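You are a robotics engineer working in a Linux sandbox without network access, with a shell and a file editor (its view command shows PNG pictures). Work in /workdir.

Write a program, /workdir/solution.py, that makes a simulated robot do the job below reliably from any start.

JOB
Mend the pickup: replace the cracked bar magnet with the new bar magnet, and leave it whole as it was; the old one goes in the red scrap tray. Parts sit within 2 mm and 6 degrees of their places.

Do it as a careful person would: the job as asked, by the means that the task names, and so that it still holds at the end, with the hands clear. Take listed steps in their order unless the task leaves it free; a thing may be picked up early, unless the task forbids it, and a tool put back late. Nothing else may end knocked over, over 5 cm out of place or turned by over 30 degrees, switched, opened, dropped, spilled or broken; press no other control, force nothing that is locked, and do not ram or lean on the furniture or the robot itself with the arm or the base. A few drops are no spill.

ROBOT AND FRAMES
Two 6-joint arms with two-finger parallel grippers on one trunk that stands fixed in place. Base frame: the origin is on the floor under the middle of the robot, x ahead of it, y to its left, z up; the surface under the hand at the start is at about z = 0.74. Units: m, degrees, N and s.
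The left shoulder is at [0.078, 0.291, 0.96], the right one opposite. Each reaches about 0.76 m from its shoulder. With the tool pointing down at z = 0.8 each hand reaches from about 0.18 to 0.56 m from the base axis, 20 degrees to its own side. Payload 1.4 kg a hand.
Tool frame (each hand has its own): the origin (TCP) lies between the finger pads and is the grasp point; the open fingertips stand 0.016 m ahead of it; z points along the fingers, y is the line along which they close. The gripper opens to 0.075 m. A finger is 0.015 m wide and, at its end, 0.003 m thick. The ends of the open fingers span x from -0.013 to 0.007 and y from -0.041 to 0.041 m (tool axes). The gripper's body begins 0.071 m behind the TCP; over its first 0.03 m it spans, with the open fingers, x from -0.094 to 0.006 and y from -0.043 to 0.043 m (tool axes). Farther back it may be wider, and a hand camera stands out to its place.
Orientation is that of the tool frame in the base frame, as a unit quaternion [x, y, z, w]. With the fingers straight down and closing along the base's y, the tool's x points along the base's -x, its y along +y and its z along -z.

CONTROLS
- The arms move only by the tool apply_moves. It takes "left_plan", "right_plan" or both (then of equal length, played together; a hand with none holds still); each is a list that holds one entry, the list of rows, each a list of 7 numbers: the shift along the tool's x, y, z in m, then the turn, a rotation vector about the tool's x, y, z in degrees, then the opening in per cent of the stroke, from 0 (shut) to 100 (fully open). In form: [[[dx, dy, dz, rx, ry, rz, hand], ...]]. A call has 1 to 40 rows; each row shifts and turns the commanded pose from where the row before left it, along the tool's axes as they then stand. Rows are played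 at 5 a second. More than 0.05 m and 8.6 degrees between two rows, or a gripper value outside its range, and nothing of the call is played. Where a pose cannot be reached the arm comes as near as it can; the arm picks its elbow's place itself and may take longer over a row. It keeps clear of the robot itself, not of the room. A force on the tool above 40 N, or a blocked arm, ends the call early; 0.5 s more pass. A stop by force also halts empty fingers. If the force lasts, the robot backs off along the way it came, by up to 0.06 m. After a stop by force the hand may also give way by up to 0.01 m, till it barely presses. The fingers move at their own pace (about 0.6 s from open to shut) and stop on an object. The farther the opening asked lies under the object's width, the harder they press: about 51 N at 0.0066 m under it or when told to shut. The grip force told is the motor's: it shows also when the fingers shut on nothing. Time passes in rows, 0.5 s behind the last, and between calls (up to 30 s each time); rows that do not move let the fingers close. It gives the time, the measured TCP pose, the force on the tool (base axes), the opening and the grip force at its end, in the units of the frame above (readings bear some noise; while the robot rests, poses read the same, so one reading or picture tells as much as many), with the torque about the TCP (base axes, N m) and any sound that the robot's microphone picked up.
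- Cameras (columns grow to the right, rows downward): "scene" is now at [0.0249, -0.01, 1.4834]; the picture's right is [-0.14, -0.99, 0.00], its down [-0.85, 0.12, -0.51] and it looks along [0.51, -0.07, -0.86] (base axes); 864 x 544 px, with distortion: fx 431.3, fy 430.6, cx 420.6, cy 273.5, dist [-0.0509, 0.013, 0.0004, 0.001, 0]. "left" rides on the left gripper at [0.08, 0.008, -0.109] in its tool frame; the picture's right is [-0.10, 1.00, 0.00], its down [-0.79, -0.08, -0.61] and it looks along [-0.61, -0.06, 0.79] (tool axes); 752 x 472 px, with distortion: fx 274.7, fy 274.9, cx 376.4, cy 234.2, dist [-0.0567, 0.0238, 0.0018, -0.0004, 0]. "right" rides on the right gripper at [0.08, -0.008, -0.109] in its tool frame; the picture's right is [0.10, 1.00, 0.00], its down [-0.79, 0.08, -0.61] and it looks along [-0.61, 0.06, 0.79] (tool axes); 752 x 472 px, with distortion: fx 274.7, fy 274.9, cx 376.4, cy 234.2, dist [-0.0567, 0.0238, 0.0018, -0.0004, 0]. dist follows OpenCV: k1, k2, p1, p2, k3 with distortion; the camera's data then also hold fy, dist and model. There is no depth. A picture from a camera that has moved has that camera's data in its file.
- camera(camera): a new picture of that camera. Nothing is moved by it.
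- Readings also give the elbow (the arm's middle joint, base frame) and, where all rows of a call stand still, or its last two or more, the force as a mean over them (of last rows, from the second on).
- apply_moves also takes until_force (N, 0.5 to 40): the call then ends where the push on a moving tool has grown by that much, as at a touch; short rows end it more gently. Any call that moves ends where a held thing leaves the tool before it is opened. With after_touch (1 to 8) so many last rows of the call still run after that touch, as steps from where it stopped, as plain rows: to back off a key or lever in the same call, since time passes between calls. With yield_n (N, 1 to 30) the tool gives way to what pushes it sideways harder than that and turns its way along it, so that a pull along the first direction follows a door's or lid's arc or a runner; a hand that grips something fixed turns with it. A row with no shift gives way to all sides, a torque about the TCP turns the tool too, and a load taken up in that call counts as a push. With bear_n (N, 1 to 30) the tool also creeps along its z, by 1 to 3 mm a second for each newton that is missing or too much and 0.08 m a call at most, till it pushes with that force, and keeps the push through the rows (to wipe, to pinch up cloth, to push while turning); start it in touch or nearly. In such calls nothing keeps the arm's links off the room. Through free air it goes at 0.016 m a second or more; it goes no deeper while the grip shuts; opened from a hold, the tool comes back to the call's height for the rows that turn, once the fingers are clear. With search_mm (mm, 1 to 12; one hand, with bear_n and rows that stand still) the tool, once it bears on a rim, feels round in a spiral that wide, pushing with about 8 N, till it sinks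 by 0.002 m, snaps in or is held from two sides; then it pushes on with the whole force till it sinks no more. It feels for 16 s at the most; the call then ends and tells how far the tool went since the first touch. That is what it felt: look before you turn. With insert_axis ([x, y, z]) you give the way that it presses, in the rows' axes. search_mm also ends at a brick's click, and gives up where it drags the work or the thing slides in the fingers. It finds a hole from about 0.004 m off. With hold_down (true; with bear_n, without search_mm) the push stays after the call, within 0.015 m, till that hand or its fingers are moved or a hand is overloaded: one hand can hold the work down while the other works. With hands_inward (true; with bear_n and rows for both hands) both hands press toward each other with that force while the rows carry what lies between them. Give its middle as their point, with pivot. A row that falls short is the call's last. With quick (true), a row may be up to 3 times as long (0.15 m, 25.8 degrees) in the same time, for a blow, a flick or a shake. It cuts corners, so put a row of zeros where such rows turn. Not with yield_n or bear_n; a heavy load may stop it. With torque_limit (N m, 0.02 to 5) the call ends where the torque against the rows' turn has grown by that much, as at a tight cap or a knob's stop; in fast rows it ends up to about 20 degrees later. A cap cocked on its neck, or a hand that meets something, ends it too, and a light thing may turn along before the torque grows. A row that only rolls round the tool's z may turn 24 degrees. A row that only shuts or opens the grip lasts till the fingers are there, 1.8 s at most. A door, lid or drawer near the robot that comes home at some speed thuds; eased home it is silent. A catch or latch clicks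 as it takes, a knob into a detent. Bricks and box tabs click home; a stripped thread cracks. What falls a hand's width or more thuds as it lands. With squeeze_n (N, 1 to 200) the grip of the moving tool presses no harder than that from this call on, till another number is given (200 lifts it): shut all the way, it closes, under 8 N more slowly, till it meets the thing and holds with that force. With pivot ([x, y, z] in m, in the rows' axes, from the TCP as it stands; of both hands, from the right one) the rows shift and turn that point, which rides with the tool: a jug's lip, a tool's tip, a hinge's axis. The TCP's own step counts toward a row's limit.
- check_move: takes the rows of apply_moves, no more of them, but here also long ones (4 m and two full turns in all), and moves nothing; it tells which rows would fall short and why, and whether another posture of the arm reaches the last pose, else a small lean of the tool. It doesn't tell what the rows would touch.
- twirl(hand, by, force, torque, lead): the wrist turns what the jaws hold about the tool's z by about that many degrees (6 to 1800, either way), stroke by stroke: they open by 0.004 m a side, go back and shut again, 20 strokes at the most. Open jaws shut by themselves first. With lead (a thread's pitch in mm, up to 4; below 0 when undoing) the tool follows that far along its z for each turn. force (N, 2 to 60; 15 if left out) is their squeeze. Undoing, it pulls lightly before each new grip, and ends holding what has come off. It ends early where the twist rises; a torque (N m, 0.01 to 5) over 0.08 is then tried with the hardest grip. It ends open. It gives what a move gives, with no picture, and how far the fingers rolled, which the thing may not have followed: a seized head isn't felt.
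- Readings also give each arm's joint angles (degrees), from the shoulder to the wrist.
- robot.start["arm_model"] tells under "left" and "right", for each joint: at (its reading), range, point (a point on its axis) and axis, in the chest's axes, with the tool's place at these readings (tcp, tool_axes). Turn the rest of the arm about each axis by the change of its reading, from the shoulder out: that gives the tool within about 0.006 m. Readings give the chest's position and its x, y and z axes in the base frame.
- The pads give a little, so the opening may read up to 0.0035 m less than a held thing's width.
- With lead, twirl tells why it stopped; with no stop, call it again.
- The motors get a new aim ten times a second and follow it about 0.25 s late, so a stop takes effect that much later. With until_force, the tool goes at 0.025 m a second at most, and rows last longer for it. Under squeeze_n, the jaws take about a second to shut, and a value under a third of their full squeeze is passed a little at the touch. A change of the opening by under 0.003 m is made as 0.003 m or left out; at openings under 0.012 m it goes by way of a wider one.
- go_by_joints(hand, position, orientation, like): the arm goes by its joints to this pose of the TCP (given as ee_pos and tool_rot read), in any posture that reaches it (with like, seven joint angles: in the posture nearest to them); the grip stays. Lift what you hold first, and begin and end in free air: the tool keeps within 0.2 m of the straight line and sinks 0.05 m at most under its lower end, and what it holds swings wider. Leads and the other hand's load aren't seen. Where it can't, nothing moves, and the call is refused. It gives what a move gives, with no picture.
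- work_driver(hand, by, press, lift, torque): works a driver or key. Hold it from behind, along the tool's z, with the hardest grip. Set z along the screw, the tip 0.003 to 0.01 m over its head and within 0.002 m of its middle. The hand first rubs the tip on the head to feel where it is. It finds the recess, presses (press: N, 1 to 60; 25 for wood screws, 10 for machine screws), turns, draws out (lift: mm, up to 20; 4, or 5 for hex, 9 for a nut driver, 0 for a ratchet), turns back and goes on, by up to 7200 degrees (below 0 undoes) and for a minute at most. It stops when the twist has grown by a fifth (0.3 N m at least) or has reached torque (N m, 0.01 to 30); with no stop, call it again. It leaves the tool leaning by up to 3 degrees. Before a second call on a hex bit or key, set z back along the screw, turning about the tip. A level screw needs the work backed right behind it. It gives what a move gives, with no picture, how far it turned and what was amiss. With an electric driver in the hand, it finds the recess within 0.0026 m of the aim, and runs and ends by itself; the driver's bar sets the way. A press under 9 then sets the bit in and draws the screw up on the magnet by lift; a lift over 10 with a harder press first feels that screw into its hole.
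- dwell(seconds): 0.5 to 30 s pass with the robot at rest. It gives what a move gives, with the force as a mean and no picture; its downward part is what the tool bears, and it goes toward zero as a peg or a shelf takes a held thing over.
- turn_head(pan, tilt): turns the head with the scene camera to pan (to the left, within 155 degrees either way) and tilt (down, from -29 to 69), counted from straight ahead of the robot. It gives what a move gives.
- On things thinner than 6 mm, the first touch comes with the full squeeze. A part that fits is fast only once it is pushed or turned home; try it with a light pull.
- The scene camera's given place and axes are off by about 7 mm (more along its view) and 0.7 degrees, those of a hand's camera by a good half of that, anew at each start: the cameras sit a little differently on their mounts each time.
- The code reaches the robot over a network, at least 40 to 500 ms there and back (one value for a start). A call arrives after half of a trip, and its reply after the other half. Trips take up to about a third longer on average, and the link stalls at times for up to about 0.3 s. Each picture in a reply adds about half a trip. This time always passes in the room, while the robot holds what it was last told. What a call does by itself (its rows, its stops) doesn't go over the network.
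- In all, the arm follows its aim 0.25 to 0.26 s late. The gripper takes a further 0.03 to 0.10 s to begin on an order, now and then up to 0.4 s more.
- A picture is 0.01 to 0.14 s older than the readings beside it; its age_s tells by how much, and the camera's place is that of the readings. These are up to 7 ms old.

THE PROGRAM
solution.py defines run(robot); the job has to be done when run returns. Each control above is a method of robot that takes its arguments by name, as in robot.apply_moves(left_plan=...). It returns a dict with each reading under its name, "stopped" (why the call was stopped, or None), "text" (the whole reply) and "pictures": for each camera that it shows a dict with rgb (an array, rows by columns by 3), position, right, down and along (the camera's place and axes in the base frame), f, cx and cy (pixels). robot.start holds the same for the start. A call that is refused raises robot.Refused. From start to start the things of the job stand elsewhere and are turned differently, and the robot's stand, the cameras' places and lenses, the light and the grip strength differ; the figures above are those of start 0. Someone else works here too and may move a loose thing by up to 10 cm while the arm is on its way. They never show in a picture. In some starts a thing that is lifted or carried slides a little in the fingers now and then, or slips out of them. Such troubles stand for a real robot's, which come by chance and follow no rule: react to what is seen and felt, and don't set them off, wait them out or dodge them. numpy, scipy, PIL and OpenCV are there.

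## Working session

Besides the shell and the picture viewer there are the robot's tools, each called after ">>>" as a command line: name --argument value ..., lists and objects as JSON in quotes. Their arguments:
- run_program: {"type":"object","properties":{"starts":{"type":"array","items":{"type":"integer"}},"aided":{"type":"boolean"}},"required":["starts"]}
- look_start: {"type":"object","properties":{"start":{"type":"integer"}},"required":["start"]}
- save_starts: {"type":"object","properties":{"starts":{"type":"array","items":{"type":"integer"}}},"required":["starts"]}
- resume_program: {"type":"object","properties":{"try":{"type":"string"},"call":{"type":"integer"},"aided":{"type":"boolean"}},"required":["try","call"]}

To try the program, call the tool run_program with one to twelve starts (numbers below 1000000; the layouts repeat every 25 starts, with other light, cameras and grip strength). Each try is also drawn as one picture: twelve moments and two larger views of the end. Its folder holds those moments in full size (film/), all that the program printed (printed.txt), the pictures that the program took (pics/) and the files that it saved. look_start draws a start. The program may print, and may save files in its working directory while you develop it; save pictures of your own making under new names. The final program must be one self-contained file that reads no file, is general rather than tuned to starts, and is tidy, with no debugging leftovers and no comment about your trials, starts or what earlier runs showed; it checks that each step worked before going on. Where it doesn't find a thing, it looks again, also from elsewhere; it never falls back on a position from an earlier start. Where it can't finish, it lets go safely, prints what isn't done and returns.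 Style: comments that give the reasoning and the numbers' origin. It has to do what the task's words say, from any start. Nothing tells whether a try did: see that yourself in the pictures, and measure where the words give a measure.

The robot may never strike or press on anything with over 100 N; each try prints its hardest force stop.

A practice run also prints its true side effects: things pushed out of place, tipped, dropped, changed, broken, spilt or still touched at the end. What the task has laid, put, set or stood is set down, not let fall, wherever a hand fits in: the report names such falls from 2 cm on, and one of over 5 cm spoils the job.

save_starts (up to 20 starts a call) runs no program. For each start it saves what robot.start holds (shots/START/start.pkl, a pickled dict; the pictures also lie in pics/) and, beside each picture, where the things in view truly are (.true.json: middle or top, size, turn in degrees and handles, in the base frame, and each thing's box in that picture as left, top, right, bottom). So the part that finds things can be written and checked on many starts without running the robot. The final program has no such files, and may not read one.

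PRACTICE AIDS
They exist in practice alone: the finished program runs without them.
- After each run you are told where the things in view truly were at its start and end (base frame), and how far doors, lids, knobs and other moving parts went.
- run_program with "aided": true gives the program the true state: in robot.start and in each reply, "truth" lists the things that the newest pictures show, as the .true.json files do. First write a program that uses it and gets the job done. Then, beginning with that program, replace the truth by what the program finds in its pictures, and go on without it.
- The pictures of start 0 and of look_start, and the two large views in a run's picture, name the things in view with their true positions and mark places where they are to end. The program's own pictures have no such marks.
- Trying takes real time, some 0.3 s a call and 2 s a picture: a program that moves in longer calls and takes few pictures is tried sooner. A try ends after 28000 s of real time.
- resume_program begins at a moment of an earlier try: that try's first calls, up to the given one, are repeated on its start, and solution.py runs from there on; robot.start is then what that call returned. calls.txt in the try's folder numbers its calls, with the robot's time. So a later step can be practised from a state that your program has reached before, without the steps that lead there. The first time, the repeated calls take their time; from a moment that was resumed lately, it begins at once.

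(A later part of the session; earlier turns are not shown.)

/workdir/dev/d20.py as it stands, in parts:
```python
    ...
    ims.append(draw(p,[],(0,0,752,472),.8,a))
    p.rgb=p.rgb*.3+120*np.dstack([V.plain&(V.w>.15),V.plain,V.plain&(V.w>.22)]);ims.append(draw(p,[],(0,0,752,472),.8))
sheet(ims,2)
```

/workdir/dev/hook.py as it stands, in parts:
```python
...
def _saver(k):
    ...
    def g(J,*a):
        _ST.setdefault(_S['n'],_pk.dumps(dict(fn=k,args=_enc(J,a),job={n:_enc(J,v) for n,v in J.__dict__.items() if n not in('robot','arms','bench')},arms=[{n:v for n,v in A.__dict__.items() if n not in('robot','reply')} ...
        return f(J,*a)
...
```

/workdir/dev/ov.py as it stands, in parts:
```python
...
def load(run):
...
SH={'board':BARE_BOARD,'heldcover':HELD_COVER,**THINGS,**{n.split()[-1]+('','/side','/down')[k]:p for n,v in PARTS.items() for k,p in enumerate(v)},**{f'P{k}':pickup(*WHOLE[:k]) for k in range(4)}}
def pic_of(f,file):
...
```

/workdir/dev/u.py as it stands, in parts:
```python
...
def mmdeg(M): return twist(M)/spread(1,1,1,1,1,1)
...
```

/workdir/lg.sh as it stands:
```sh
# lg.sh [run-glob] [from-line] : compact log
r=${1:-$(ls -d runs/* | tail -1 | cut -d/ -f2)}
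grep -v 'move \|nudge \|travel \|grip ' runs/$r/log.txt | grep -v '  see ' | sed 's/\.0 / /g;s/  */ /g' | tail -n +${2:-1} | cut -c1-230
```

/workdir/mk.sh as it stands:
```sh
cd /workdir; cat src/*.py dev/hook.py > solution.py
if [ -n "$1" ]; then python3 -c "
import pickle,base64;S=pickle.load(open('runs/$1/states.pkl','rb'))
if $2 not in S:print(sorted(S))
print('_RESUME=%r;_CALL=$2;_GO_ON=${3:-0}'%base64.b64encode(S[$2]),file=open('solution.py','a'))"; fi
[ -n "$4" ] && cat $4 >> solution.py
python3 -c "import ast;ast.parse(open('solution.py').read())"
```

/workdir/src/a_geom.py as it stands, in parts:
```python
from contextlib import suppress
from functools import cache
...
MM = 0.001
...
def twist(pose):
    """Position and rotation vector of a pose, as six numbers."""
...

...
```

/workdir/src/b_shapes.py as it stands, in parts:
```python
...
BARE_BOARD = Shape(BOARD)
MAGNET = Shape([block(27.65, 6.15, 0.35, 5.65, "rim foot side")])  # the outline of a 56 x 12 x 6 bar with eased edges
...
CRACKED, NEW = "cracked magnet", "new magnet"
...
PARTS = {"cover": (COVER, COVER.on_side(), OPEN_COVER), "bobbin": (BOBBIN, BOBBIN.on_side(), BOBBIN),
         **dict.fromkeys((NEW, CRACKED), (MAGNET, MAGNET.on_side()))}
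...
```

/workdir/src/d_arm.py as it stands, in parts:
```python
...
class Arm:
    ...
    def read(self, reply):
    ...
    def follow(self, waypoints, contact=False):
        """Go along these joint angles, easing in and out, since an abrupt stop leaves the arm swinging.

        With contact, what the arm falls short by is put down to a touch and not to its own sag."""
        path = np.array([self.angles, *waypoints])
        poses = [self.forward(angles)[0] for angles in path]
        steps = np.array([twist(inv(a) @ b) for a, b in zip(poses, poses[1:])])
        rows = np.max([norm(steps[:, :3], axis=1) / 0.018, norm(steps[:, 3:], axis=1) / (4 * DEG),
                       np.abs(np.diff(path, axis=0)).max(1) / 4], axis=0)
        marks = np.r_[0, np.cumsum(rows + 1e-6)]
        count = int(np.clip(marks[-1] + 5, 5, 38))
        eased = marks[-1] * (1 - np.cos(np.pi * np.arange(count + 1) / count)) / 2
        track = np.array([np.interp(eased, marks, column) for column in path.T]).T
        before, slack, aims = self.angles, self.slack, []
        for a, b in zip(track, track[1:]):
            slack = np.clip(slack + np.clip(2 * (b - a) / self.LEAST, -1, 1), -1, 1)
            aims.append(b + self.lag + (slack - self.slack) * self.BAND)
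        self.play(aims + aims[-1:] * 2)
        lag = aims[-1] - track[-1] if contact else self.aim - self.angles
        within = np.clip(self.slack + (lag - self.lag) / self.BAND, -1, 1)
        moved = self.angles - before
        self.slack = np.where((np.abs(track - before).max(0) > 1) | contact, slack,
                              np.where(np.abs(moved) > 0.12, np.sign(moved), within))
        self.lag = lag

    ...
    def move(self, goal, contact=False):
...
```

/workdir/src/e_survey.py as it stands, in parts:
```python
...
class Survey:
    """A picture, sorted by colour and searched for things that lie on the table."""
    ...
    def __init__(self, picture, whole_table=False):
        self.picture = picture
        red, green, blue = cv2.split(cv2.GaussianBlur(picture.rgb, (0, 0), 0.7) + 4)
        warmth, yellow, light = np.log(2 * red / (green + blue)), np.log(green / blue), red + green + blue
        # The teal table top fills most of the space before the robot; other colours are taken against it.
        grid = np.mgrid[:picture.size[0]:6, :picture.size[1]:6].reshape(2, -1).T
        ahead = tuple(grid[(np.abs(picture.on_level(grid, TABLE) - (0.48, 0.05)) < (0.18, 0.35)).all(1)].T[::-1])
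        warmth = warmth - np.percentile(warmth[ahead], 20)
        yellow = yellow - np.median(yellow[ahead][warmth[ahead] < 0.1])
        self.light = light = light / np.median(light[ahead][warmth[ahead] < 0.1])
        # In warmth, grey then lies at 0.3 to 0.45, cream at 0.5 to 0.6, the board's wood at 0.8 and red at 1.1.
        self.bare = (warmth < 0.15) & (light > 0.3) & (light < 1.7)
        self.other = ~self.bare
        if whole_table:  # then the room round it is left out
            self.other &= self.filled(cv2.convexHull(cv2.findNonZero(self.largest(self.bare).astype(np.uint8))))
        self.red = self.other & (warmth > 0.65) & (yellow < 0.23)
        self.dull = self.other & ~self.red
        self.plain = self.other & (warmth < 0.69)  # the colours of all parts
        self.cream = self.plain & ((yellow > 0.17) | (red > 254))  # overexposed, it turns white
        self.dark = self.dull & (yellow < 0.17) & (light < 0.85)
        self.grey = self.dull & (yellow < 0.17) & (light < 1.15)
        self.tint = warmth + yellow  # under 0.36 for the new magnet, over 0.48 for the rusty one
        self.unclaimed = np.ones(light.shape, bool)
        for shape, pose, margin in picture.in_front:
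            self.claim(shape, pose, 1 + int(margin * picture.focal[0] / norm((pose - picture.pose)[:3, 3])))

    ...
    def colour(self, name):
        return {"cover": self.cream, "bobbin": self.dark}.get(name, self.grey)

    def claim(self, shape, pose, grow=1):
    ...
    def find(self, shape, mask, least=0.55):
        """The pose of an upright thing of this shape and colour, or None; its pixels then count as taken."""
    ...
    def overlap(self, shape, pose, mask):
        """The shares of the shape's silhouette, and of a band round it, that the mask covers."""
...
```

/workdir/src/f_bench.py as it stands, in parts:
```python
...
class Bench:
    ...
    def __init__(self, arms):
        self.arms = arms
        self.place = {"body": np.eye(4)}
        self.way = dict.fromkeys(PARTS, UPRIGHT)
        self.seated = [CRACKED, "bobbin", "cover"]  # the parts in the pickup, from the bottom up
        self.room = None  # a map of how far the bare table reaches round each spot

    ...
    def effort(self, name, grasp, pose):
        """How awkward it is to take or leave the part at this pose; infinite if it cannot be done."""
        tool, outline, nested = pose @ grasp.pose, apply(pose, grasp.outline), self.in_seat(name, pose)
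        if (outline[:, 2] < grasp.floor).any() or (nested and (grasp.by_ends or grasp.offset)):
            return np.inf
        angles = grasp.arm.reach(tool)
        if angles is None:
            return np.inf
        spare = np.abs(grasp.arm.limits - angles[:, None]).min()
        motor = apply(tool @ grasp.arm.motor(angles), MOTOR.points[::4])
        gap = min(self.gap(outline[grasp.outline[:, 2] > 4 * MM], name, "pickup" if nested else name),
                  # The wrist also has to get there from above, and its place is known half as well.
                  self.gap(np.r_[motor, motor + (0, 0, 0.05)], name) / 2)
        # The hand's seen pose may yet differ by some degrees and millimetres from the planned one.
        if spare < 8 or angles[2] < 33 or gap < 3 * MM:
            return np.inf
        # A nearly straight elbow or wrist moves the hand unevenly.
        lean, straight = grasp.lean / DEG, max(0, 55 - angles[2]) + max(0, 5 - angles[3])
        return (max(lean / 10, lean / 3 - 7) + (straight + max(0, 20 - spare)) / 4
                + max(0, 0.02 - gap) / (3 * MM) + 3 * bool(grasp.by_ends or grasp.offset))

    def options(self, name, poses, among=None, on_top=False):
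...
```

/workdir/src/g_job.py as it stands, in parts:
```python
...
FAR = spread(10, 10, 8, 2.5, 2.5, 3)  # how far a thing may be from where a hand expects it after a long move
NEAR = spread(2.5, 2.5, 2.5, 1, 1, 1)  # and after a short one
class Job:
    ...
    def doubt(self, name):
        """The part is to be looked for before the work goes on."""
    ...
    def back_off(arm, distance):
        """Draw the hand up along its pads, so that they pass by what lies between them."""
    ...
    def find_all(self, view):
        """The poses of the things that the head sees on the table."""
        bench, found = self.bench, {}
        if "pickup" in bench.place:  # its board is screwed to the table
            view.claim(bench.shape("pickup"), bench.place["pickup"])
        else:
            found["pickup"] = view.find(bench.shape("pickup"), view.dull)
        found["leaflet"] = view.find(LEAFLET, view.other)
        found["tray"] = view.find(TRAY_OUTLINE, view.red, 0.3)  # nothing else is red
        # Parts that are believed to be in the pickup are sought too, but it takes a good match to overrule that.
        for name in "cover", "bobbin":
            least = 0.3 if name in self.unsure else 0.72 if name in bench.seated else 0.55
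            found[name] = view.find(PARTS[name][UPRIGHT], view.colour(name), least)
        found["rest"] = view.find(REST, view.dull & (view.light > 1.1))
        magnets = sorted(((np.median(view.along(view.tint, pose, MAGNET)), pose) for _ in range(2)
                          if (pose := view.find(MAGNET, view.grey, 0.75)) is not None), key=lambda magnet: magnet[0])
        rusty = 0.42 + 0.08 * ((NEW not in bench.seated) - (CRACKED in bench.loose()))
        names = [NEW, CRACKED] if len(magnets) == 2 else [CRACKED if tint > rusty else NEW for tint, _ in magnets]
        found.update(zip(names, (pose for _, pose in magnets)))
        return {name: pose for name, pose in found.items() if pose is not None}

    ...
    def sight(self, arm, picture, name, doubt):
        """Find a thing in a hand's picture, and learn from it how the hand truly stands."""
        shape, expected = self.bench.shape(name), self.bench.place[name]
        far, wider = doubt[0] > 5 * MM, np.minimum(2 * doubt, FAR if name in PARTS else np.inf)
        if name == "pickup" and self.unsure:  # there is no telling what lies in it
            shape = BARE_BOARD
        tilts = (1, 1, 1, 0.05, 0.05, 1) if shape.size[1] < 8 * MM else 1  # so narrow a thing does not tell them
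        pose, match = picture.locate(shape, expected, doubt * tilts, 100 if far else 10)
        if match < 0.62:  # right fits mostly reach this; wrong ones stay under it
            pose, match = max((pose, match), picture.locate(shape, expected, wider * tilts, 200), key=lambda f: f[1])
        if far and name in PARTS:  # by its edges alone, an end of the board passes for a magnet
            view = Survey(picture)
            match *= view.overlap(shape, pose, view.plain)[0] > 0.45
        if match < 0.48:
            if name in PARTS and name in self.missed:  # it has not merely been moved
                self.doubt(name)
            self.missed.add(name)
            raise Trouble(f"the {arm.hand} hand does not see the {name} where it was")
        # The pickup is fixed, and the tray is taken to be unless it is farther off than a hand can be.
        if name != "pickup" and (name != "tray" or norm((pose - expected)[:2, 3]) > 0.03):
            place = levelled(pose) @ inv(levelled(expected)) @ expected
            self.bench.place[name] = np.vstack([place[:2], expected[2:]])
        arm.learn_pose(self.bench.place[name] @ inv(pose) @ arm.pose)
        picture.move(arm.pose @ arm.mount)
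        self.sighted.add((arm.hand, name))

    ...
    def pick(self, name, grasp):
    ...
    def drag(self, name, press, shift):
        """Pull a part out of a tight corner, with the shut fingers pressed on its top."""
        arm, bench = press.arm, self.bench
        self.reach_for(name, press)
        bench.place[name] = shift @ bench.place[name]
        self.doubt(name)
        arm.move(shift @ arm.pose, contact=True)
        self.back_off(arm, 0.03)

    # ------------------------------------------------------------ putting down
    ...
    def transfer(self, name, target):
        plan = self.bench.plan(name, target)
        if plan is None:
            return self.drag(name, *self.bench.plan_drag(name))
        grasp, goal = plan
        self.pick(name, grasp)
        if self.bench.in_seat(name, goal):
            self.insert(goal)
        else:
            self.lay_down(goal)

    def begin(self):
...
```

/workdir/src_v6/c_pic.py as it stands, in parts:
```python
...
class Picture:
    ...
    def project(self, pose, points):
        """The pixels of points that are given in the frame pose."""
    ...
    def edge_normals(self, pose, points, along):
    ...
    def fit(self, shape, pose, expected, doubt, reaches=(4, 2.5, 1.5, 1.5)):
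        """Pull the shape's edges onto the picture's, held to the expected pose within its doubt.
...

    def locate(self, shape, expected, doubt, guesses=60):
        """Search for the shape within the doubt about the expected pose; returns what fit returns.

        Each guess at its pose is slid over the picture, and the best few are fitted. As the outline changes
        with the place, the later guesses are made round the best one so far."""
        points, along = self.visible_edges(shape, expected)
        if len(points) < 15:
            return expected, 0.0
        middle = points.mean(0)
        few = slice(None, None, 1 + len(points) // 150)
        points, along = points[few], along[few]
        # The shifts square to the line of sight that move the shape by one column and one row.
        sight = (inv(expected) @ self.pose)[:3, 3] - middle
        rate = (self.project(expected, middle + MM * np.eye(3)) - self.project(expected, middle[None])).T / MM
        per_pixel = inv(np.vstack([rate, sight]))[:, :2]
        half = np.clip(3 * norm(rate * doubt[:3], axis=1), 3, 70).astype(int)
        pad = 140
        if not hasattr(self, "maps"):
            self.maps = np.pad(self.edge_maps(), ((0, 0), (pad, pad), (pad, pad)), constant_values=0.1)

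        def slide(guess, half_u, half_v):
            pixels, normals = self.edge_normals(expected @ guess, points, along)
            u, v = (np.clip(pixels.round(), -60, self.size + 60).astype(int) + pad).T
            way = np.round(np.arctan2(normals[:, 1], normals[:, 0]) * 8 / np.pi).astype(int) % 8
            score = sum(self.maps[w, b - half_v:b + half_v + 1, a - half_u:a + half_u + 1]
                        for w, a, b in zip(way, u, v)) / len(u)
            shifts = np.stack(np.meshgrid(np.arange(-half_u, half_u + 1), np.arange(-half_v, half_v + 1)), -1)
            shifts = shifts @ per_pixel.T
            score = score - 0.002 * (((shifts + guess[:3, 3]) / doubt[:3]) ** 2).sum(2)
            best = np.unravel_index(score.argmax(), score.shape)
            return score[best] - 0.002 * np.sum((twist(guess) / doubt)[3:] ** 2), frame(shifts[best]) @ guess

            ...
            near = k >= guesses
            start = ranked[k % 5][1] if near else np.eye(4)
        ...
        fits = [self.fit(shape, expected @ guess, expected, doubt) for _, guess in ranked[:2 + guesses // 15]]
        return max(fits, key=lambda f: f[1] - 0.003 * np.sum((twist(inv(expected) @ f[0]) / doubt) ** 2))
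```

View /workdir/pics/m2.png

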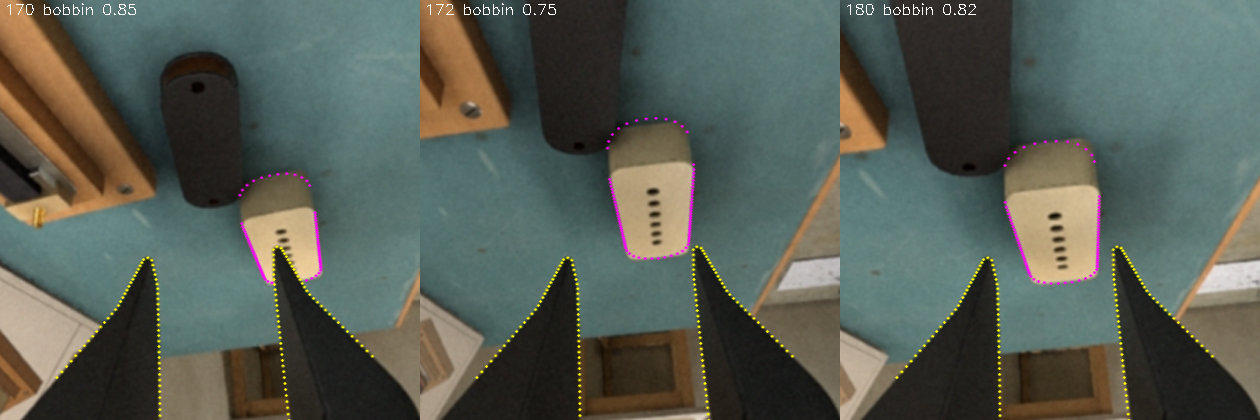

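View /workdir/pics/m1.png

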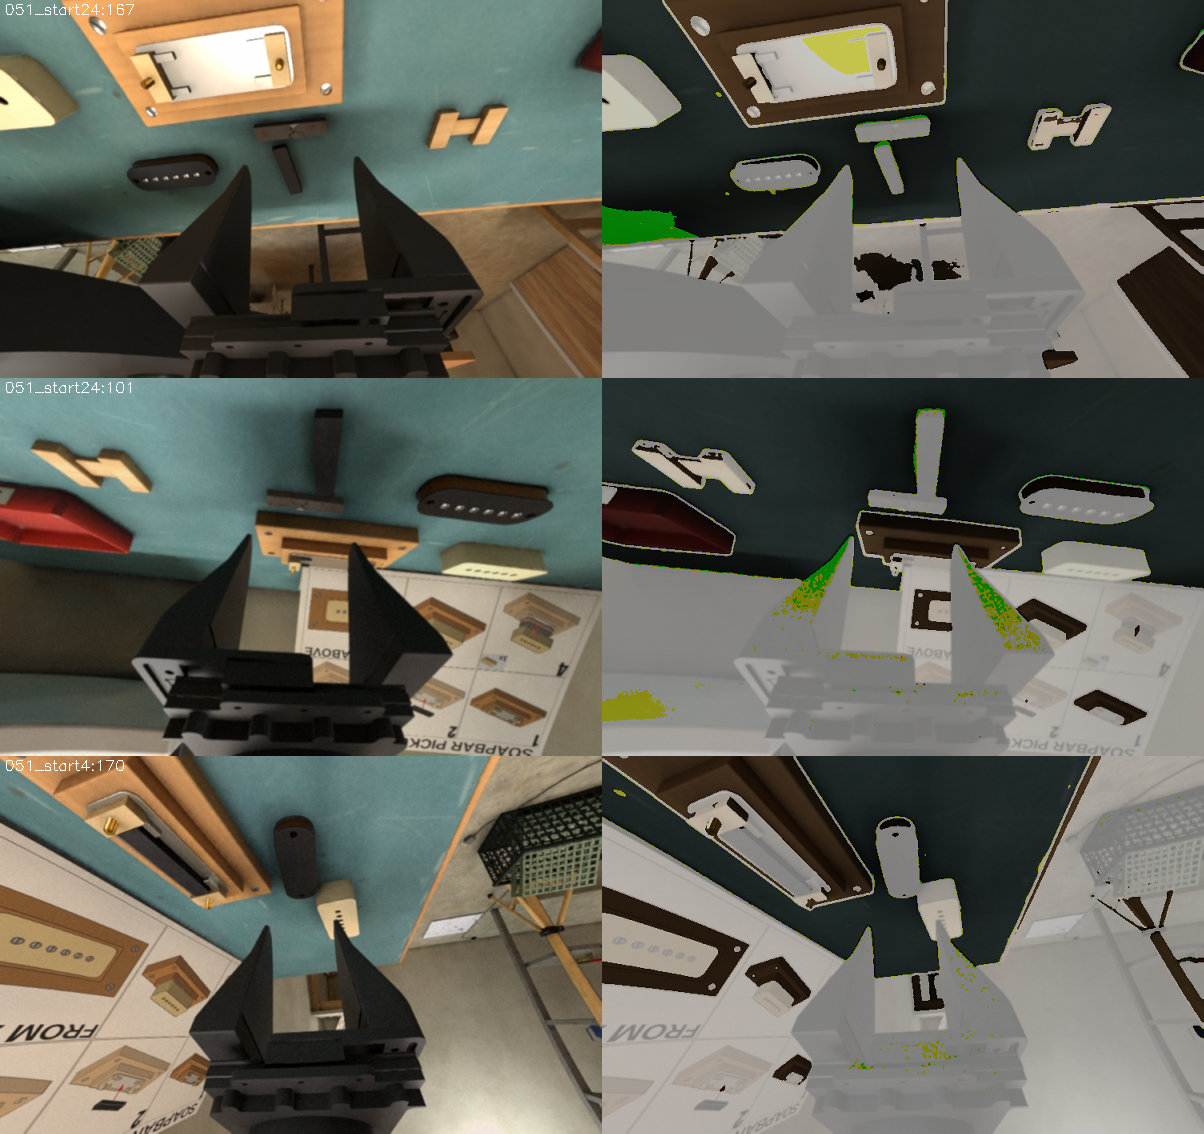

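```bash
cd /workdir && cat > dev/sub.py <<'EOF'
def sub(f,a,b):
    f='/workdir/'+f;s=open(f).read();assert s.count(a)==1,(f,a,s.count(a));open(f,'w').write(s.replace(a,b))
A,B,C,D,E,F,G=['src/'+n for n in 'a_geom.py b_shapes.py c_pic.py d_arm.py e_survey.py f_bench.py g_job.py'.split()]
EOF
python3 - <<'EOF'
exec(open('/workdir/dev/sub.py').read())
sub(C,'''    def locate(self, shape, expected, doubt, guesses=60):
        """Search for the shape within the doubt about the expected pose; returns what fit returns.

        Each guess at its pose is slid over the picture, and the best few are fitted. As the outline changes
        with the place, the later guesses are made round the best one so far."""
''','''    def locate(self, shape, expected, doubt, guesses=60, colour=None):
        """Search for the shape within the doubt about the expected pose; returns what fit returns.

        Each guess at its pose is slid over the picture, and the best few are fitted. As the outline changes
        with the place, the later guesses are made round the best one so far. Given a mask of the shape's
        colour, a match counts only as far as the shape's top lies on that mask."""
''')
sub(C,'''        def slide(guess, half_u, half_v):
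            pixels, normals = self.edge_normals(expected @ guess, points, along)
            u, v = (np.clip(pixels.round(), -60, self.size + 60).astype(int) + pad).T
            way = np.round(np.arctan2(normals[:, 1], normals[:, 0]) * 8 / np.pi).astype(int) % 8
            score = sum(self.maps[w, b - half_v:b + half_v + 1, a - half_u:a + half_u + 1]
                        for w, a, b in zip(way, u, v)) / len(u)
''','''        top = shape.size * [(x, y, 1) for x in np.linspace(-0.7, 0.7, 6) for y in (-0.5, 0.5)]
        colour = None if colour is None else np.pad(colour.astype(np.float32), pad)

        def mean_at(maps, pixels, half_u, half_v):
            pixels = np.clip(pixels.round(), -60, self.size + 60).astype(int) + pad
            return sum(values[v - half_v:v + half_v + 1, u - half_u:u + half_u + 1]
                       for values, (u, v) in zip(maps, pixels)) / len(pixels)

        def in_colour(pose, half_u=0, half_v=0):
            if colour is None:
                return np.ones(1)
            return np.minimum(1, mean_at([colour] * len(top), self.project(pose, top), half_u, half_v) / 0.8)

        def slide(guess, half_u, half_v):
            pixels, normals = self.edge_normals(expected @ guess, points, along)
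            ways = np.round(np.arctan2(normals[:, 1], normals[:, 0]) * 8 / np.pi).astype(int) % 8
            score = mean_at([self.maps[way] for way in ways], pixels, half_u, half_v)
            score = score * in_colour(expected @ guess, half_u, half_v)
''')
sub(C,'''constant_values=0.1)

        top =''','''constant_values=0.1)
        top =''')
sub(C,'''        return max(fits, key=lambda f: f[1] - 0.003 * np.sum((twist(inv(expected) @ f[0]) / doubt) ** 2))
''','''        return max(((pose, match * in_colour(pose).item()) for pose, match in fits),
                   key=lambda fit: fit[1] - 0.003 * np.sum((twist(inv(expected) @ fit[0]) / doubt) ** 2))
''')
sub(E,'''        self.plain = self.other & (warmth < 0.69)  # the colours of all parts
        self.cream = self.plain & ((yellow > 0.17) | (red > 254))  # overexposed, it turns white
        self.dark = self.dull & (yellow < 0.17) & (light < 0.85)
        self.grey = self.dull & (yellow < 0.17) & (light < 1.15)
''','''        self.cream = self.other & (warmth < 0.69) & ((yellow > 0.17) | (red > 254))  # overexposed, it turns white
        self.grey = self.other & (warmth < 0.65) & ~self.cream
''')
sub(E,'''        return {"cover": self.cream, "bobbin": self.dark}.get(name, self.grey)
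''','''        return self.cream if name == "cover" else self.grey & (self.light < (0.85 if name == "bobbin" else 1.15))
''')
sub(G,"view.find(MAGNET, view.grey, 0.75)","view.find(MAGNET, view.colour(NEW), 0.75)")
sub(G,'''        far, wider = doubt[0] > 5 * MM, np.minimum(2 * doubt, FAR if name in PARTS else np.inf)
        if name == "pickup" and self.unsure:  # there is no telling what lies in it
            shape = BARE_BOARD
        tilts = (1, 1, 1, 0.05, 0.05, 1) if shape.size[1] < 8 * MM else 1  # so narrow a thing does not tell them
        pose, match = picture.locate(shape, expected, doubt * tilts, 100 if far else 10)
        if match < 0.62:  # right fits mostly reach this; wrong ones stay under it
            pose, match = max((pose, match), picture.locate(shape, expected, wider * tilts, 200), key=lambda f: f[1])
        if far and name in PARTS:  # by its edges alone, an end of the board passes for a magnet
            view = Survey(picture)
            match *= view.overlap(shape, pose, view.plain)[0] > 0.45
        if match < 0.48:
''','''        wider, colour = 2 * doubt, None
        if name in PARTS:  # by its edges alone, another part or an end of the board might pass for it
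            view = Survey(picture)
            wider, colour = np.minimum(wider, FAR), (view.cream if name == "cover" else view.grey) | ~view.unclaimed
        elif name == "pickup" and self.unsure:  # there is no telling what lies in it
            shape = BARE_BOARD
        tilts = (1, 1, 1, 0.05, 0.05, 1) if shape.size[1] < 8 * MM else 1  # so narrow a thing does not tell them
        pose, match = picture.locate(shape, expected, doubt * tilts, 100 if doubt[0] > 5 * MM else 10, colour)
        if match < 0.62:  # right fits mostly reach this; wrong ones stay under it
            again = picture.locate(shape, expected, wider * tilts, 200, colour)
            pose, match = max((pose, match), again, key=lambda fit: fit[1])
        # No hand is read 25 mm off in height.
        if match < 0.48 or abs((expected @ inv(pose) @ arm.pose - arm.reading)[2, 3]) > 0.025:
''')
sub(D,'''        count = int(np.clip(marks[-1] + 5, 5, 38))
''','''        if marks[-1] > 45:  # too much for the 40 rows of one call
            self.follow(waypoints[:len(waypoints) // 2], contact)
            return self.follow(waypoints[len(waypoints) // 2:], contact)
        count = int(np.clip(marks[-1] + 5, 5, 38))
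''')
sub(G,'''        arm.move(shift @ arm.pose, contact=True)
        self.back_off(arm, 0.03)
''','''        arm.lag = arm.aim - arm.angles  # so that it goes on pressing
        arm.move(shift @ arm.pose, contact=True)
        self.back_off(arm, 0.04)
''')
sub(F,'''        self.room = None  # a map''','''        self.failures = Counter()  # how often each grasp has been tried in vain
        self.room = None  # a map''')
sub(F,'''+ 3 * bool(grasp.by_ends or grasp.offset))
''','''+ 3 * bool(grasp.by_ends or grasp.offset) + self.failures[grasp])
''')
sub(G,'''        self.pick(name, grasp)
        if self.bench.in_seat''','''        try:
            self.pick(name, grasp)
        except Trouble:
            self.bench.failures[grasp] += 1
            raise
        if self.bench.in_seat''')
sub(A,'from contextlib','from collections import Counter\nfrom contextlib')
sub('dev/hook.py',"not in('arms','grasps')","not in('arms','failures')")
EOF
sed -n '/def locate/,/return max/p' src/c_pic.py | head -30
cat > dev/g5.py <<'EOF'
# colour-aware locate on recorded sights of loose parts
__name__='x';exec(open('/workdir/dev/ov.py').read());import re
def redo(f,file,far):
    p=pic_of(f,file);V=Survey(p);col=(V.cream if f[1].startswith('cover') else V.grey)|~V.unclaimed;sh=SH[f[1]]
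    d=(FAR if far else NEAR)*((1,1,1,.05,.05,1) if sh.size[1]<8*MM else 1)
    return p.locate(sh,f[2],d,100 if far else 10,col)
if len(sys.argv)>2:
    for a in sys.argv[2:]:
        run,c=a.split(':');F,files=load(run);f=[f for f in F if f[0] and int(f[0].split('_')[0])==int(c)][0]
        P,m=redo(f,files[int(c)],int(sys.argv[1]));print(a,'%.2f -> %.2f'%(f[4],m),mmdeg(inv(f[2])@f[3]),mmdeg(inv(f[2])@P))
else:
  R=[]
  for d in sorted(glob.glob('runs/05[01]_*'))[int(sys.argv[1])::2]:
    run=d.split('/')[1];F,files=load(run);by={}
    for f in F:
        if f[0] and 'scene' not in f[0]:by.setdefault(int(f[0].split('_')[0]),[]).append(f)
    for c,fs in by.items():
        f=fs[0]
        if len(fs)==1 and f[1] in('magnet','bobbin','cover','cover/down') and f[4]>.6 and abs(f[2][2,2]-1)<1e-9 and f[2][2,3]<.75 and c%3==0:
            f=list(f);f[2]=f[3];P,m=redo(f,files[c],0);R.append((round(m/f[4],2),run,c,f[1]))
  print(len(R),sorted(R)[:8])
EOF
python3 dev/g5.py 1 051_start24:93 051_start24:101 051_start24:167 051_start4:170;  python3 dev/g5.py 0 051_start2:178 051_start2:180 051_start2:182; (python3 dev/g5.py 0 & python3 dev/g5.py 1; wait)
```

```text
    def locate(self, shape, expected, doubt, guesses=60, colour=None):
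        """Search for the shape within the doubt about the expected pose; returns what fit returns.

        Each guess at its pose is slid over the picture, and the best few are fitted. As the outline changes
        with the place, the later guesses are made round the best one so far. Given a mask of the shape's
        colour, a match counts only as far as the shape's top lies on that mask."""
        points, along = self.visible_edges(shape, expected)
        if len(points) < 15:
            return expected, 0.0
        middle = points.mean(0)
        few = slice(None, None, 1 + len(points) // 150)
        points, along = points[few], along[few]
        # The shifts square to the line of sight that move the shape by one column and one row.
        sight = (inv(expected) @ self.pose)[:3, 3] - middle
        rate = (self.project(expected, middle + MM * np.eye(3)) - self.project(expected, middle[None])).T / MM
        per_pixel = inv(np.vstack([rate, sight]))[:, :2]
        half = np.clip(3 * norm(rate * doubt[:3], axis=1), 3, 70).astype(int)
        pad = 140
        if not hasattr(self, "maps"):
            self.maps = np.pad(self.edge_maps(), ((0, 0), (pad, pad), (pad, pad)), constant_values=0.1)
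        top = shape.size * [(x, y, 1) for x in np.linspace(-0.7, 0.7, 6) for y in (-0.5, 0.5)]
        colour = None if colour is None else np.pad(colour.astype(np.float32), pad)

        def mean_at(maps, pixels, half_u, half_v):
            pixels = np.clip(pixels.round(), -60, self.size + 60).astype(int) + pad
            return sum(values[v - half_v:v + half_v + 1, u - half_u:u + half_u + 1]
                       for values, (u, v) in zip(maps, pixels)) / len(pixels)

        def in_colour(pose, half_u=0, half_v=0):
            if colour is None:
051_start24:93 0.77 -> 0.77 [-28.53  30.06  13.43  -0.00   0.00   0.44] [ -4.00   1.15   4.05  -0.00  -0.00  -0.02]
051_start24:101 0.79 -> 0.75 [  4.03   7.57  22.29   0.00   0.00  -2.11] [ -2.39   1.10   9.06   0.01   0.01  -2.21]
051_start24:167 0.72 -> 0.81 [ -2.23  -3.57 -24.53   0.00   0.00   0.67] [ -4.14   1.64   4.98  -0.00  -0.00   0.36]
051_start4:170 0.85 -> 0.82 [-32.29 -30.04  30.21   0.46   0.59  11.12] [ -2.03   1.69  -2.20   0.30   0.06  -0.00]
051_start2:178 0.23 -> 0.10 [ -0.26   7.49  -3.34  -0.10  -0.18  -0.41] [ -0.27   7.50  -3.31  -0.10  -0.17  -0.41]
051_start2:180 0.62 -> 0.62 [  3.58  -5.62   2.08  -0.41   0.49  -0.22] [  3.58  -5.62   2.08  -0.41   0.49  -0.22]
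051_start2:182 0.38 -> 0.38 [ -0.39  -5.26   6.35  -0.04   0.16   0.08] [ -0.39  -5.26   6.35  -0.04   0.16   0.08]
89 [(0.0, '051_start24', 123, 'magnet'), (0.0, '051_start4', 174, 'bobbin'), (0.0, '051_start4', 180, 'bobbin'), (0.16, '051_start24', 93, 'magnet'), (0.63, '051_start0', 210, 'cover/down'), (0.64, '051_start24', 156, 'magnet'), (0.73, '050_start68', 318, 'magnet'), (0.93, '051_start4', 111, 'magnet')]Traceback (most recent call last):
  File "/workdir/dev/g5.py", line 20, in <module>
    f=list(f);f[2]=f[3];P,m=redo(f,files[c],0);R.append((round(m/f[4],2),run,c,f[1]))
                                   ~~~~~^^^
KeyError: 102
```

```bash
cd /workdir && sed -i 's/if len(fs)==1 and/if c in files and len(fs)==1 and/' dev/g5.py && sed -i 's/np.dstack(\[V.plain&(V.w>.15),V.plain,V.plain&(V.w>.22)\])/np.dstack([V.cream,V.cream|V.grey,V.grey])/' dev/d20.py && python3 dev/d20.py 051_start0:210 050_start68:318 && python3 dev/g5.py 0 && python3 dev/g5.py 1 | cut -c1-20
```

```text
051_start0:210 cover/down [  0.46   0.50   0.51   0.61   0.70] [  0.21   0.26   0.27   0.33   0.44] [  0.70   0.88   0.98   1.05   1.28] other 0.99 red 0.00
050_start68:318 magnet [  0.38   0.48   0.49   0.52   0.59] [  0.11   0.15   0.16   0.17   0.20] [  0.31   0.39   0.45   0.48   0.51] other 0.99 red 0.00
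89 [(0.0, '051_start24', 123, 'magnet'), (0.0, '051_start4', 174, 'bobbin'), (0.0, '051_start4', 180, 'bobbin'), (0.16, '051_start24', 93, 'magnet'), (0.63, '051_start0', 210, 'cover/down'), (0.64, '051_start24', 156, 'magnet'), (0.73, '050_start68', 318, 'magnet'), (0.93, '051_start4', 111, 'magnet')]
66 [(0.73, '051_star
```

View /workdir/pics/m1.png

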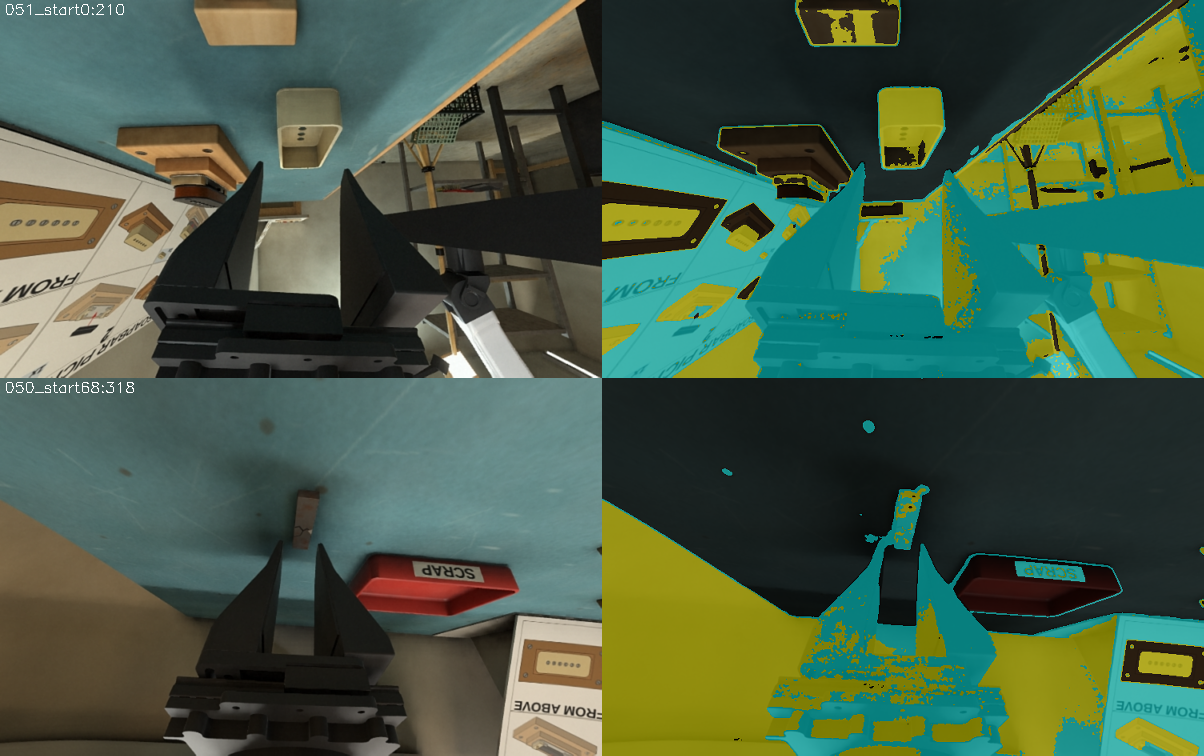

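```bash
cd /workdir && python3 - <<'EOF'
exec(open('/workdir/dev/sub.py').read())
sub(E,'''        self.cream = self.other & (warmth < 0.69) & ((yellow > 0.17) | (red > 254))  # overexposed, it turns white
        self.grey = self.other & (warmth < 0.65) & ~self.cream
''','''        plain = self.other & (warmth < 0.69)
        self.cream = plain & ((yellow > 0.17) | (red > 254))  # overexposed, it turns white
        self.grey = plain & (~self.cream | (light < 0.6) & (yellow < 0.25))  # rust is as yellow, but darker
''')
sub(C,"half_u, half_v) / 0.8)","half_u, half_v) / 0.65)")
EOF
python3 dev/g5.py 1 051_start24:93 051_start24:101 051_start24:167 051_start4:170; (python3 dev/g5.py 0 & python3 dev/g5.py 1; wait);  (python3 dev/d8.py 0 043 049 > /tmp/o0.txt 2>&1 & python3 dev/c2.py > /tmp/o1.txt 2>&1; wait; cat /tmp/o0.txt | cut -c1-170 | awk '{print $1,$(NF-11),$(NF-10),$(NF-9),$(NF-8),$(NF-7),$(NF-1)}' | tr '\n' ';'; grep -c MISS /tmp/o0.txt; awk '$4<0.7' /tmp/o1.txt)
```

```text
051_start24:93 0.77 -> 0.77 [-28.53  30.06  13.43  -0.00   0.00   0.44] [ -4.00   1.15   4.05  -0.00  -0.00  -0.02]
051_start24:101 0.79 -> 0.75 [  4.03   7.57  22.29   0.00   0.00  -2.11] [ -2.39   1.10   9.06   0.01   0.01  -2.21]
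051_start24:167 0.72 -> 0.81 [ -2.23  -3.57 -24.53   0.00   0.00   0.67] [ -4.14   1.64   4.98  -0.00  -0.00   0.36]
051_start4:170 0.85 -> 0.82 [-32.29 -30.04  30.21   0.46   0.59  11.12] [ -2.03   1.69  -2.20   0.30   0.06  -0.00]
66 [(0.95, '051_start21', 192, 'bobbin'), (0.99, '050_start55', 129, 'magnet'), (1.0, '050_start55', 36, 'cover'), (1.0, '050_start55', 102, 'magnet'), (1.0, '050_start55', 135, 'magnet'), (1.0, '050_start55', 168, 'bobbin'), (1.0, '050_start55', 204, 'cover'), (1.0, '050_start61', 96, 'magnet')]
89 [(0.0, '051_start24', 93, 'magnet'), (0.0, '051_start24', 123, 'magnet'), (0.0, '051_start4', 174, 'bobbin'), (0.0, '051_start4', 180, 'bobbin'), (0.77, '051_start0', 210, 'cover/down'), (0.78, '051_start24', 156, 'magnet'), (0.93, '051_start4', 111, 'magnet'), (0.97, '051_start4', 87, 'magnet')]
0 bob 0.17 mag [0.92, 0.0, 0.32;17 bob 0.34 mag [0.94, 0.13, 0.28;21 bob 0.01 mag [0.96, 0.01, 0.32;24 bob 0.38 mag [0.97, 0.4, 0.31;4 bob 0.22 mag [0.95, 0.12, 0.35;6 bob 0.04 mag [0.95, 0.0, 0.36;50 bob 0.31 mag [0.96, 0.0, 0.28;52 bob 0.29 mag [0.93, 0.28, 0.29;54 bob 0.30 mag [0.89, 0.05, 0.34;56 bob 0.14 mag [0.96, 0.02, 0.33;58 bob 0.40 mag [0.97, 0.32, 0.30;60 bob 0.20 mag [0.94, 0.0, 0.34;0
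5 1 m 0.40 d [ 26 -11 -15] yaw -84 way 1 tilt 0/41 2s
6 11 c 0.39 d [-3 -3 -7] yaw -0 way 0 tilt 20/35 4s
9 24 b 0.58 d [0 1 0] yaw 0 way 0 tilt 0/0 3s
10 24 m 0.67 d [ 0 -1  0] yaw 3 way 0 tilt 0/0 2s
16 4 m 0.66 d [0 1 3] yaw -2 way 0 tilt 26/11 3s
21 6 b 0.58 d [-1  0  0] yaw 0 way 2 tilt 0/180 3s
28 9 m 0.27 d [45 12 23] yaw -6 way 0 tilt 0/21 3s
```

```bash
cd /workdir && sh mk.sh && cat dev/fake.py >> solution.py && echo '_SEED=2;_PROB=lambda name,seated:0.3;_DIST=(.01,.12)' >> solution.py && cat > lf.sh <<'EOF'
# lf.sh run : log from the first trouble on, compact
for r in "$@"; do echo "=== $r"; sh lg.sh $r | grep -v 'steer\|SURVEY\|ODD \|in seat\|INSERT\|TRANSFER\|heard\|LANDED\|SLID\|(fake)\|STOP' | sed 's/ends False//;s/off 0 //;s/ -0 / 0 /g;s/ 740 0 0 / /;s/ 740 0 -0 / /;s/cracked magnet/crk/;s/new magnet/new/' | sed -n '/FAKE\|TROUBLE/,$p' | cut -c1-120; done
EOF
```

```text
(no output)
```

>>> run_program --starts '[6,7,8,9,11,17,22,23]' --aided true

```text
start 6: the program ran to its end; ended at 536 s after 266 calls; force stops 0; side effects: none; picture: runs/052_start6/film.png
truly, at the start (base frame, m): new bar magnet middle [0.35, 0.196, 0.743], turned 58.0 degrees; wound bobbin middle [0.495, 0.18, 0.782], turned -90.0 degrees; pickup cover middle [0.495, 0.18, 0.779], turned -90.0 degrees; red scrap tray top [0.505, -0.11, 0.744], turned -90.0 degrees; magnet rest middle [0.425, 0.01, 0.744], turned -90.0 degrees; red scrap tray middle [0.505, -0.11, 0.752], turned -90.0 degrees; pickup leaflet middle [0.66, 0.283, 0.873], turned -94.0 degrees
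truly, at the end (base frame, m): wound bobbin middle [0.495, 0.18, 0.782], turned -90.0 degrees; pickup cover middle [0.495, 0.18, 0.779], turned -90.0 degrees; cracked bar magnet middle [0.509, -0.106, 0.747], turned 0.0 degrees; red scrap tray top [0.505, -0.11, 0.744], turned -90.0 degrees; red scrap tray middle [0.505, -0.11, 0.752], turned -90.0 degrees
140 the held thing left the tool ( 
Done: the new magnet is in the pickup, and the cracked one is in the scrap tray.

start 7: the program ran to its end; ended at 462 s after 247 calls; force stops 0; side effects: none; picture: runs/052_start7/film.png
truly, at the start (base frame, m): new bar magnet middle [0.359, -0.141, 0.743], turned -127.0 degrees; wound bobbin middle [0.495, 0.08, 0.782], turned -90.0 degrees; pickup cover middle [0.495, 0.08, 0.779], turned -90.0 degrees; red scrap tray top [0.505, -0.21, 0.744], turned -90.0 degrees; magnet rest middle [0.425, -0.09, 0.744], turned -90.0 degrees; red scrap tray middle [0.505, -0.21, 0.752], turned -90.0 degrees; pickup leaflet middle [0.658, 0.256, 0.873], turned -85.0 degrees
truly, at the end (base frame, m): wound bobbin middle [0.495, 0.08, 0.782], turned -90.0 degrees; pickup cover middle [0.495, 0.08, 0.779], turned -90.0 degrees; cracked bar magnet middle [0.506, -0.212, 0.747], turned -179.0 degrees; red scrap tray top [0.505, -0.21, 0.744], turned -90.0 degrees; red scrap tray middle [0.505, -0.21, 0.752], turned -90.0 degrees; magnet rest middle [0.425, -0.09, 0.744], turned -90.0 degrees
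Done: the new magnet is in the pickup, and the cracked one is in the scrap tray.

start 8: the program ran to its end; ended at 1458 s after 742 calls; force stops 0; side effects: none; picture: runs/052_start8/film.png
truly, at the start (base frame, m): new bar magnet middle [0.544, 0.181, 0.743], turned 138.0 degrees; wound bobbin middle [0.495, 0.08, 0.782], turned -90.0 degrees; pickup cover middle [0.495, 0.08, 0.779], turned -90.0 degrees; red scrap tray top [0.505, -0.21, 0.744], turned -90.0 degrees; magnet rest middle [0.425, -0.09, 0.744], turned -90.0 degrees; red scrap tray middle [0.505, -0.21, 0.752], turned -90.0 degrees; pickup leaflet middle [0.695, 0.213, 0.873], turned -89.0 degrees
truly, at the end (base frame, m): new bar magnet middle [0.495, 0.079, 0.773], turned -90.0 degrees; wound bobbin middle [0.496, 0.08, 0.782], turned -90.0 degrees; pickup cover middle [0.495, 0.08, 0.779], turned 90.0 degrees; cracked bar magnet middle [0.512, -0.211, 0.747], turned -180.0 degrees; red scrap tray top [0.508, -0.21, 0.744], turned -90.0 degrees; red scrap tray middle [0.508, -0.21, 0.752], turned -90.0 degrees; magnet rest middle [0.425, -0.09, 0.744], turned -90.0 degrees
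25 the held thing left the tool ( 
115 the held thing left the tool ( 
306 the left arm does not reach [0 
483 the left hand does not settle  
562 the held thing left the tool ( 
624 the right hand does not see th 
Done: the new magnet is in the pickup, and the cracked one is in the scrap tray.

start 9: the program ran to its end; ended at 775 s after 330 calls; force stops 0; side effects: none; picture: runs/052_start9/film.png
truly, at the start (base frame, m): new bar magnet middle [0.54, 0.029, 0.743], turned 33.0 degrees; wound bobbin middle [0.495, 0.13, 0.782], turned -90.0 degrees; pickup cover middle [0.495, 0.13, 0.779], turned -90.0 degrees; red scrap tray top [0.505, -0.16, 0.744], turned -90.0 degrees; magnet rest middle [0.425, -0.04, 0.744], turned -90.0 degrees; red scrap tray middle [0.505, -0.16, 0.752], turned -90.0 degrees; pickup leaflet middle [0.684, 0.294, 0.873], turned -92.0 degrees
truly, at the end (base frame, m): wound bobbin middle [0.495, 0.13, 0.782], turned 90.0 degrees; pickup cover middle [0.495, 0.13, 0.779], turned -90.0 degrees; cracked bar magnet middle [0.507, -0.159, 0.747], turned -179.0 degrees; red scrap tray top [0.505, -0.16, 0.744], turned -90.0 degrees; red scrap tray middle [0.505, -0.16, 0.752], turned -90.0 degrees; magnet rest middle [0.425, -0.04, 0.744], turned -90.0 degrees
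55 the held thing left the tool ( 
81 the held thing left the tool ( 
Done: the new magnet is in the pickup, and the cracked one is in the scrap tray.

start 11: the program ran to its end; ended at 643 s after 325 calls; force stops 0; side effects: none; picture: runs/052_start11/film.png
truly, at the start (base frame, m): new bar magnet middle [0.358, 0.087, 0.743], turned 107.0 degrees; wound bobbin middle [0.495, 0.18, 0.782], turned -90.0 degrees; pickup cover middle [0.495, 0.18, 0.779], turned -90.0 degrees; red scrap tray top [0.505, -0.11, 0.744], turned -90.0 degrees; magnet rest middle [0.425, 0.01, 0.744], turned -90.0 degrees; red scrap tray middle [0.505, -0.11, 0.752], turned -90.0 degrees; pickup leaflet middle [0.637, 0.329, 0.873], turned -87.0 degrees
truly, at the end (base frame, m): wound bobbin middle [0.496, 0.18, 0.782], turned -90.0 degrees; pickup cover middle [0.495, 0.18, 0.779], turned -89.0 degrees; cracked bar magnet middle [0.508, -0.109, 0.747], turned -179.0 degrees; red scrap tray top [0.507, -0.113, 0.744], turned -90.0 degrees; pickup leaflet middle [0.637, 0.329, 0.873], turned -87.0 degrees; red scrap tray middle [0.507, -0.113, 0.752], turned -90.0 degrees
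118 the held thing left the tool ( 
266 the held thing left the tool ( 
Done: the new magnet is in the pickup, and the cracked one is in the scrap tray.

start 17: the program ran to its end; ended at 1197 s after 400 calls; force stops 0; side effects: soap cracked is still touched; picture: runs/052_start17/film.png
truly, at the start (base frame, m): new bar magnet middle [0.569, 0.017, 0.743], turned 85.0 degrees; wound bobbin middle [0.495, 0.18, 0.782], turned -90.0 degrees; pickup cover middle [0.495, 0.18, 0.779], turned -90.0 degrees; red scrap tray top [0.505, -0.11, 0.744], turned -90.0 degrees; magnet rest middle [0.425, 0.01, 0.744], turned -90.0 degrees; red scrap tray middle [0.505, -0.11, 0.752], turned -90.0 degrees; pickup leaflet middle [0.673, 0.283, 0.873], turned -90.0 degrees
truly, at the end (base frame, m): new bar magnet middle [0.569, 0.017, 0.743], turned 85.0 degrees; wound bobbin middle [0.479, 0.33, 0.746], turned -90.0 degrees; pickup cover middle [0.401, 0.293, 0.751], turned -90.0 degrees; cracked bar magnet middle [0.247, 0.341, 0.992], turned 180.0 degrees; red scrap tray top [0.505, -0.11, 0.744], turned -90.0 degrees; red scrap tray middle [0.505, -0.11, 0.752], turned -90.0 degrees
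79 the held thing left the tool ( 
110 the fingers missed the cracked 
140 the fingers missed the cracked 
170 the fingers missed the cracked 
200 the fingers missed the cracked 
221 the fingers missed the cracked 
242 the fingers missed the cracked 
263 the fingers missed the cracked 
290 the fingers missed the cracked 
311 the fingers missed the cracked 
338 the fingers missed the cracked 
370 the fingers missed the cracked 
398 the fingers missed the cracked 
Not finished: the cracked magnet is not in the scrap tray; the new magnet is not in the pickup; the pickup is not put together again; the fingers missed the cracked magnet

start 22: the program ran to its end; ended at 709 s after 324 calls; force stops 0; side effects: none; picture: runs/052_start22/film.png
truly, at the start (base frame, m): new bar magnet middle [0.555, -0.051, 0.743], turned -109.0 degrees; wound bobbin middle [0.545, 0.08, 0.782], turned -90.0 degrees; pickup cover middle [0.545, 0.08, 0.779], turned -90.0 degrees; red scrap tray top [0.486, -0.184, 0.744], turned -10.0 degrees; magnet rest middle [0.475, -0.09, 0.744], turned -90.0 degrees; red scrap tray middle [0.486, -0.184, 0.752], turned -10.0 degrees; pickup leaflet middle [0.698, 0.224, 0.873], turned -91.0 degrees
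truly, at the end (base frame, m): wound bobbin middle [0.546, 0.08, 0.782], turned -90.0 degrees; pickup cover middle [0.545, 0.08, 0.779], turned -90.0 degrees; cracked bar magnet middle [0.489, -0.183, 0.747], turned 80.0 degrees; red scrap tray top [0.486, -0.184, 0.744], turned -10.0 degrees; red scrap tray middle [0.486, -0.184, 0.752], turned -10.0 degrees; magnet rest middle [0.475, -0.09, 0.744], turned -90.0 degrees
42 the left hand does not see the 
261 the held thing left the tool ( 
Done: the new magnet is in the pickup, and the cracked one is in the scrap tray.

start 23: the program ran to its end; ended at 836 s after 363 calls; force stops 0; side effects: none; picture: runs/052_start23/film.png
truly, at the start (base frame, m): new bar magnet middle [0.511, -0.033, 0.743], turned 159.0 degrees; wound bobbin middle [0.545, 0.08, 0.782], turned -90.0 degrees; pickup cover middle [0.545, 0.08, 0.779], turned -90.0 degrees; red scrap tray top [0.48, -0.187, 0.744], turned 176.0 degrees; magnet rest middle [0.475, -0.09, 0.744], turned -90.0 degrees; red scrap tray middle [0.48, -0.187, 0.752], turned 176.0 degrees; pickup leaflet middle [0.709, 0.151, 0.873], turned -96.0 degrees
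truly, at the end (base frame, m): new bar magnet middle [0.545, 0.08, 0.773], turned 90.0 degrees; wound bobbin middle [0.546, 0.08, 0.782], turned -90.0 degrees; pickup cover middle [0.406, 0.133, 0.758], turned -91.0 degrees; cracked bar magnet middle [0.476, -0.187, 0.747], turned -4.0 degrees; red scrap tray top [0.48, -0.187, 0.744], turned 176.0 degrees; red scrap tray middle [0.48, -0.187, 0.752], turned 176.0 degrees
235 the held thing left the tool ( 
Not finished: the pickup is not put together again; the held thing left the tool (fake)
```

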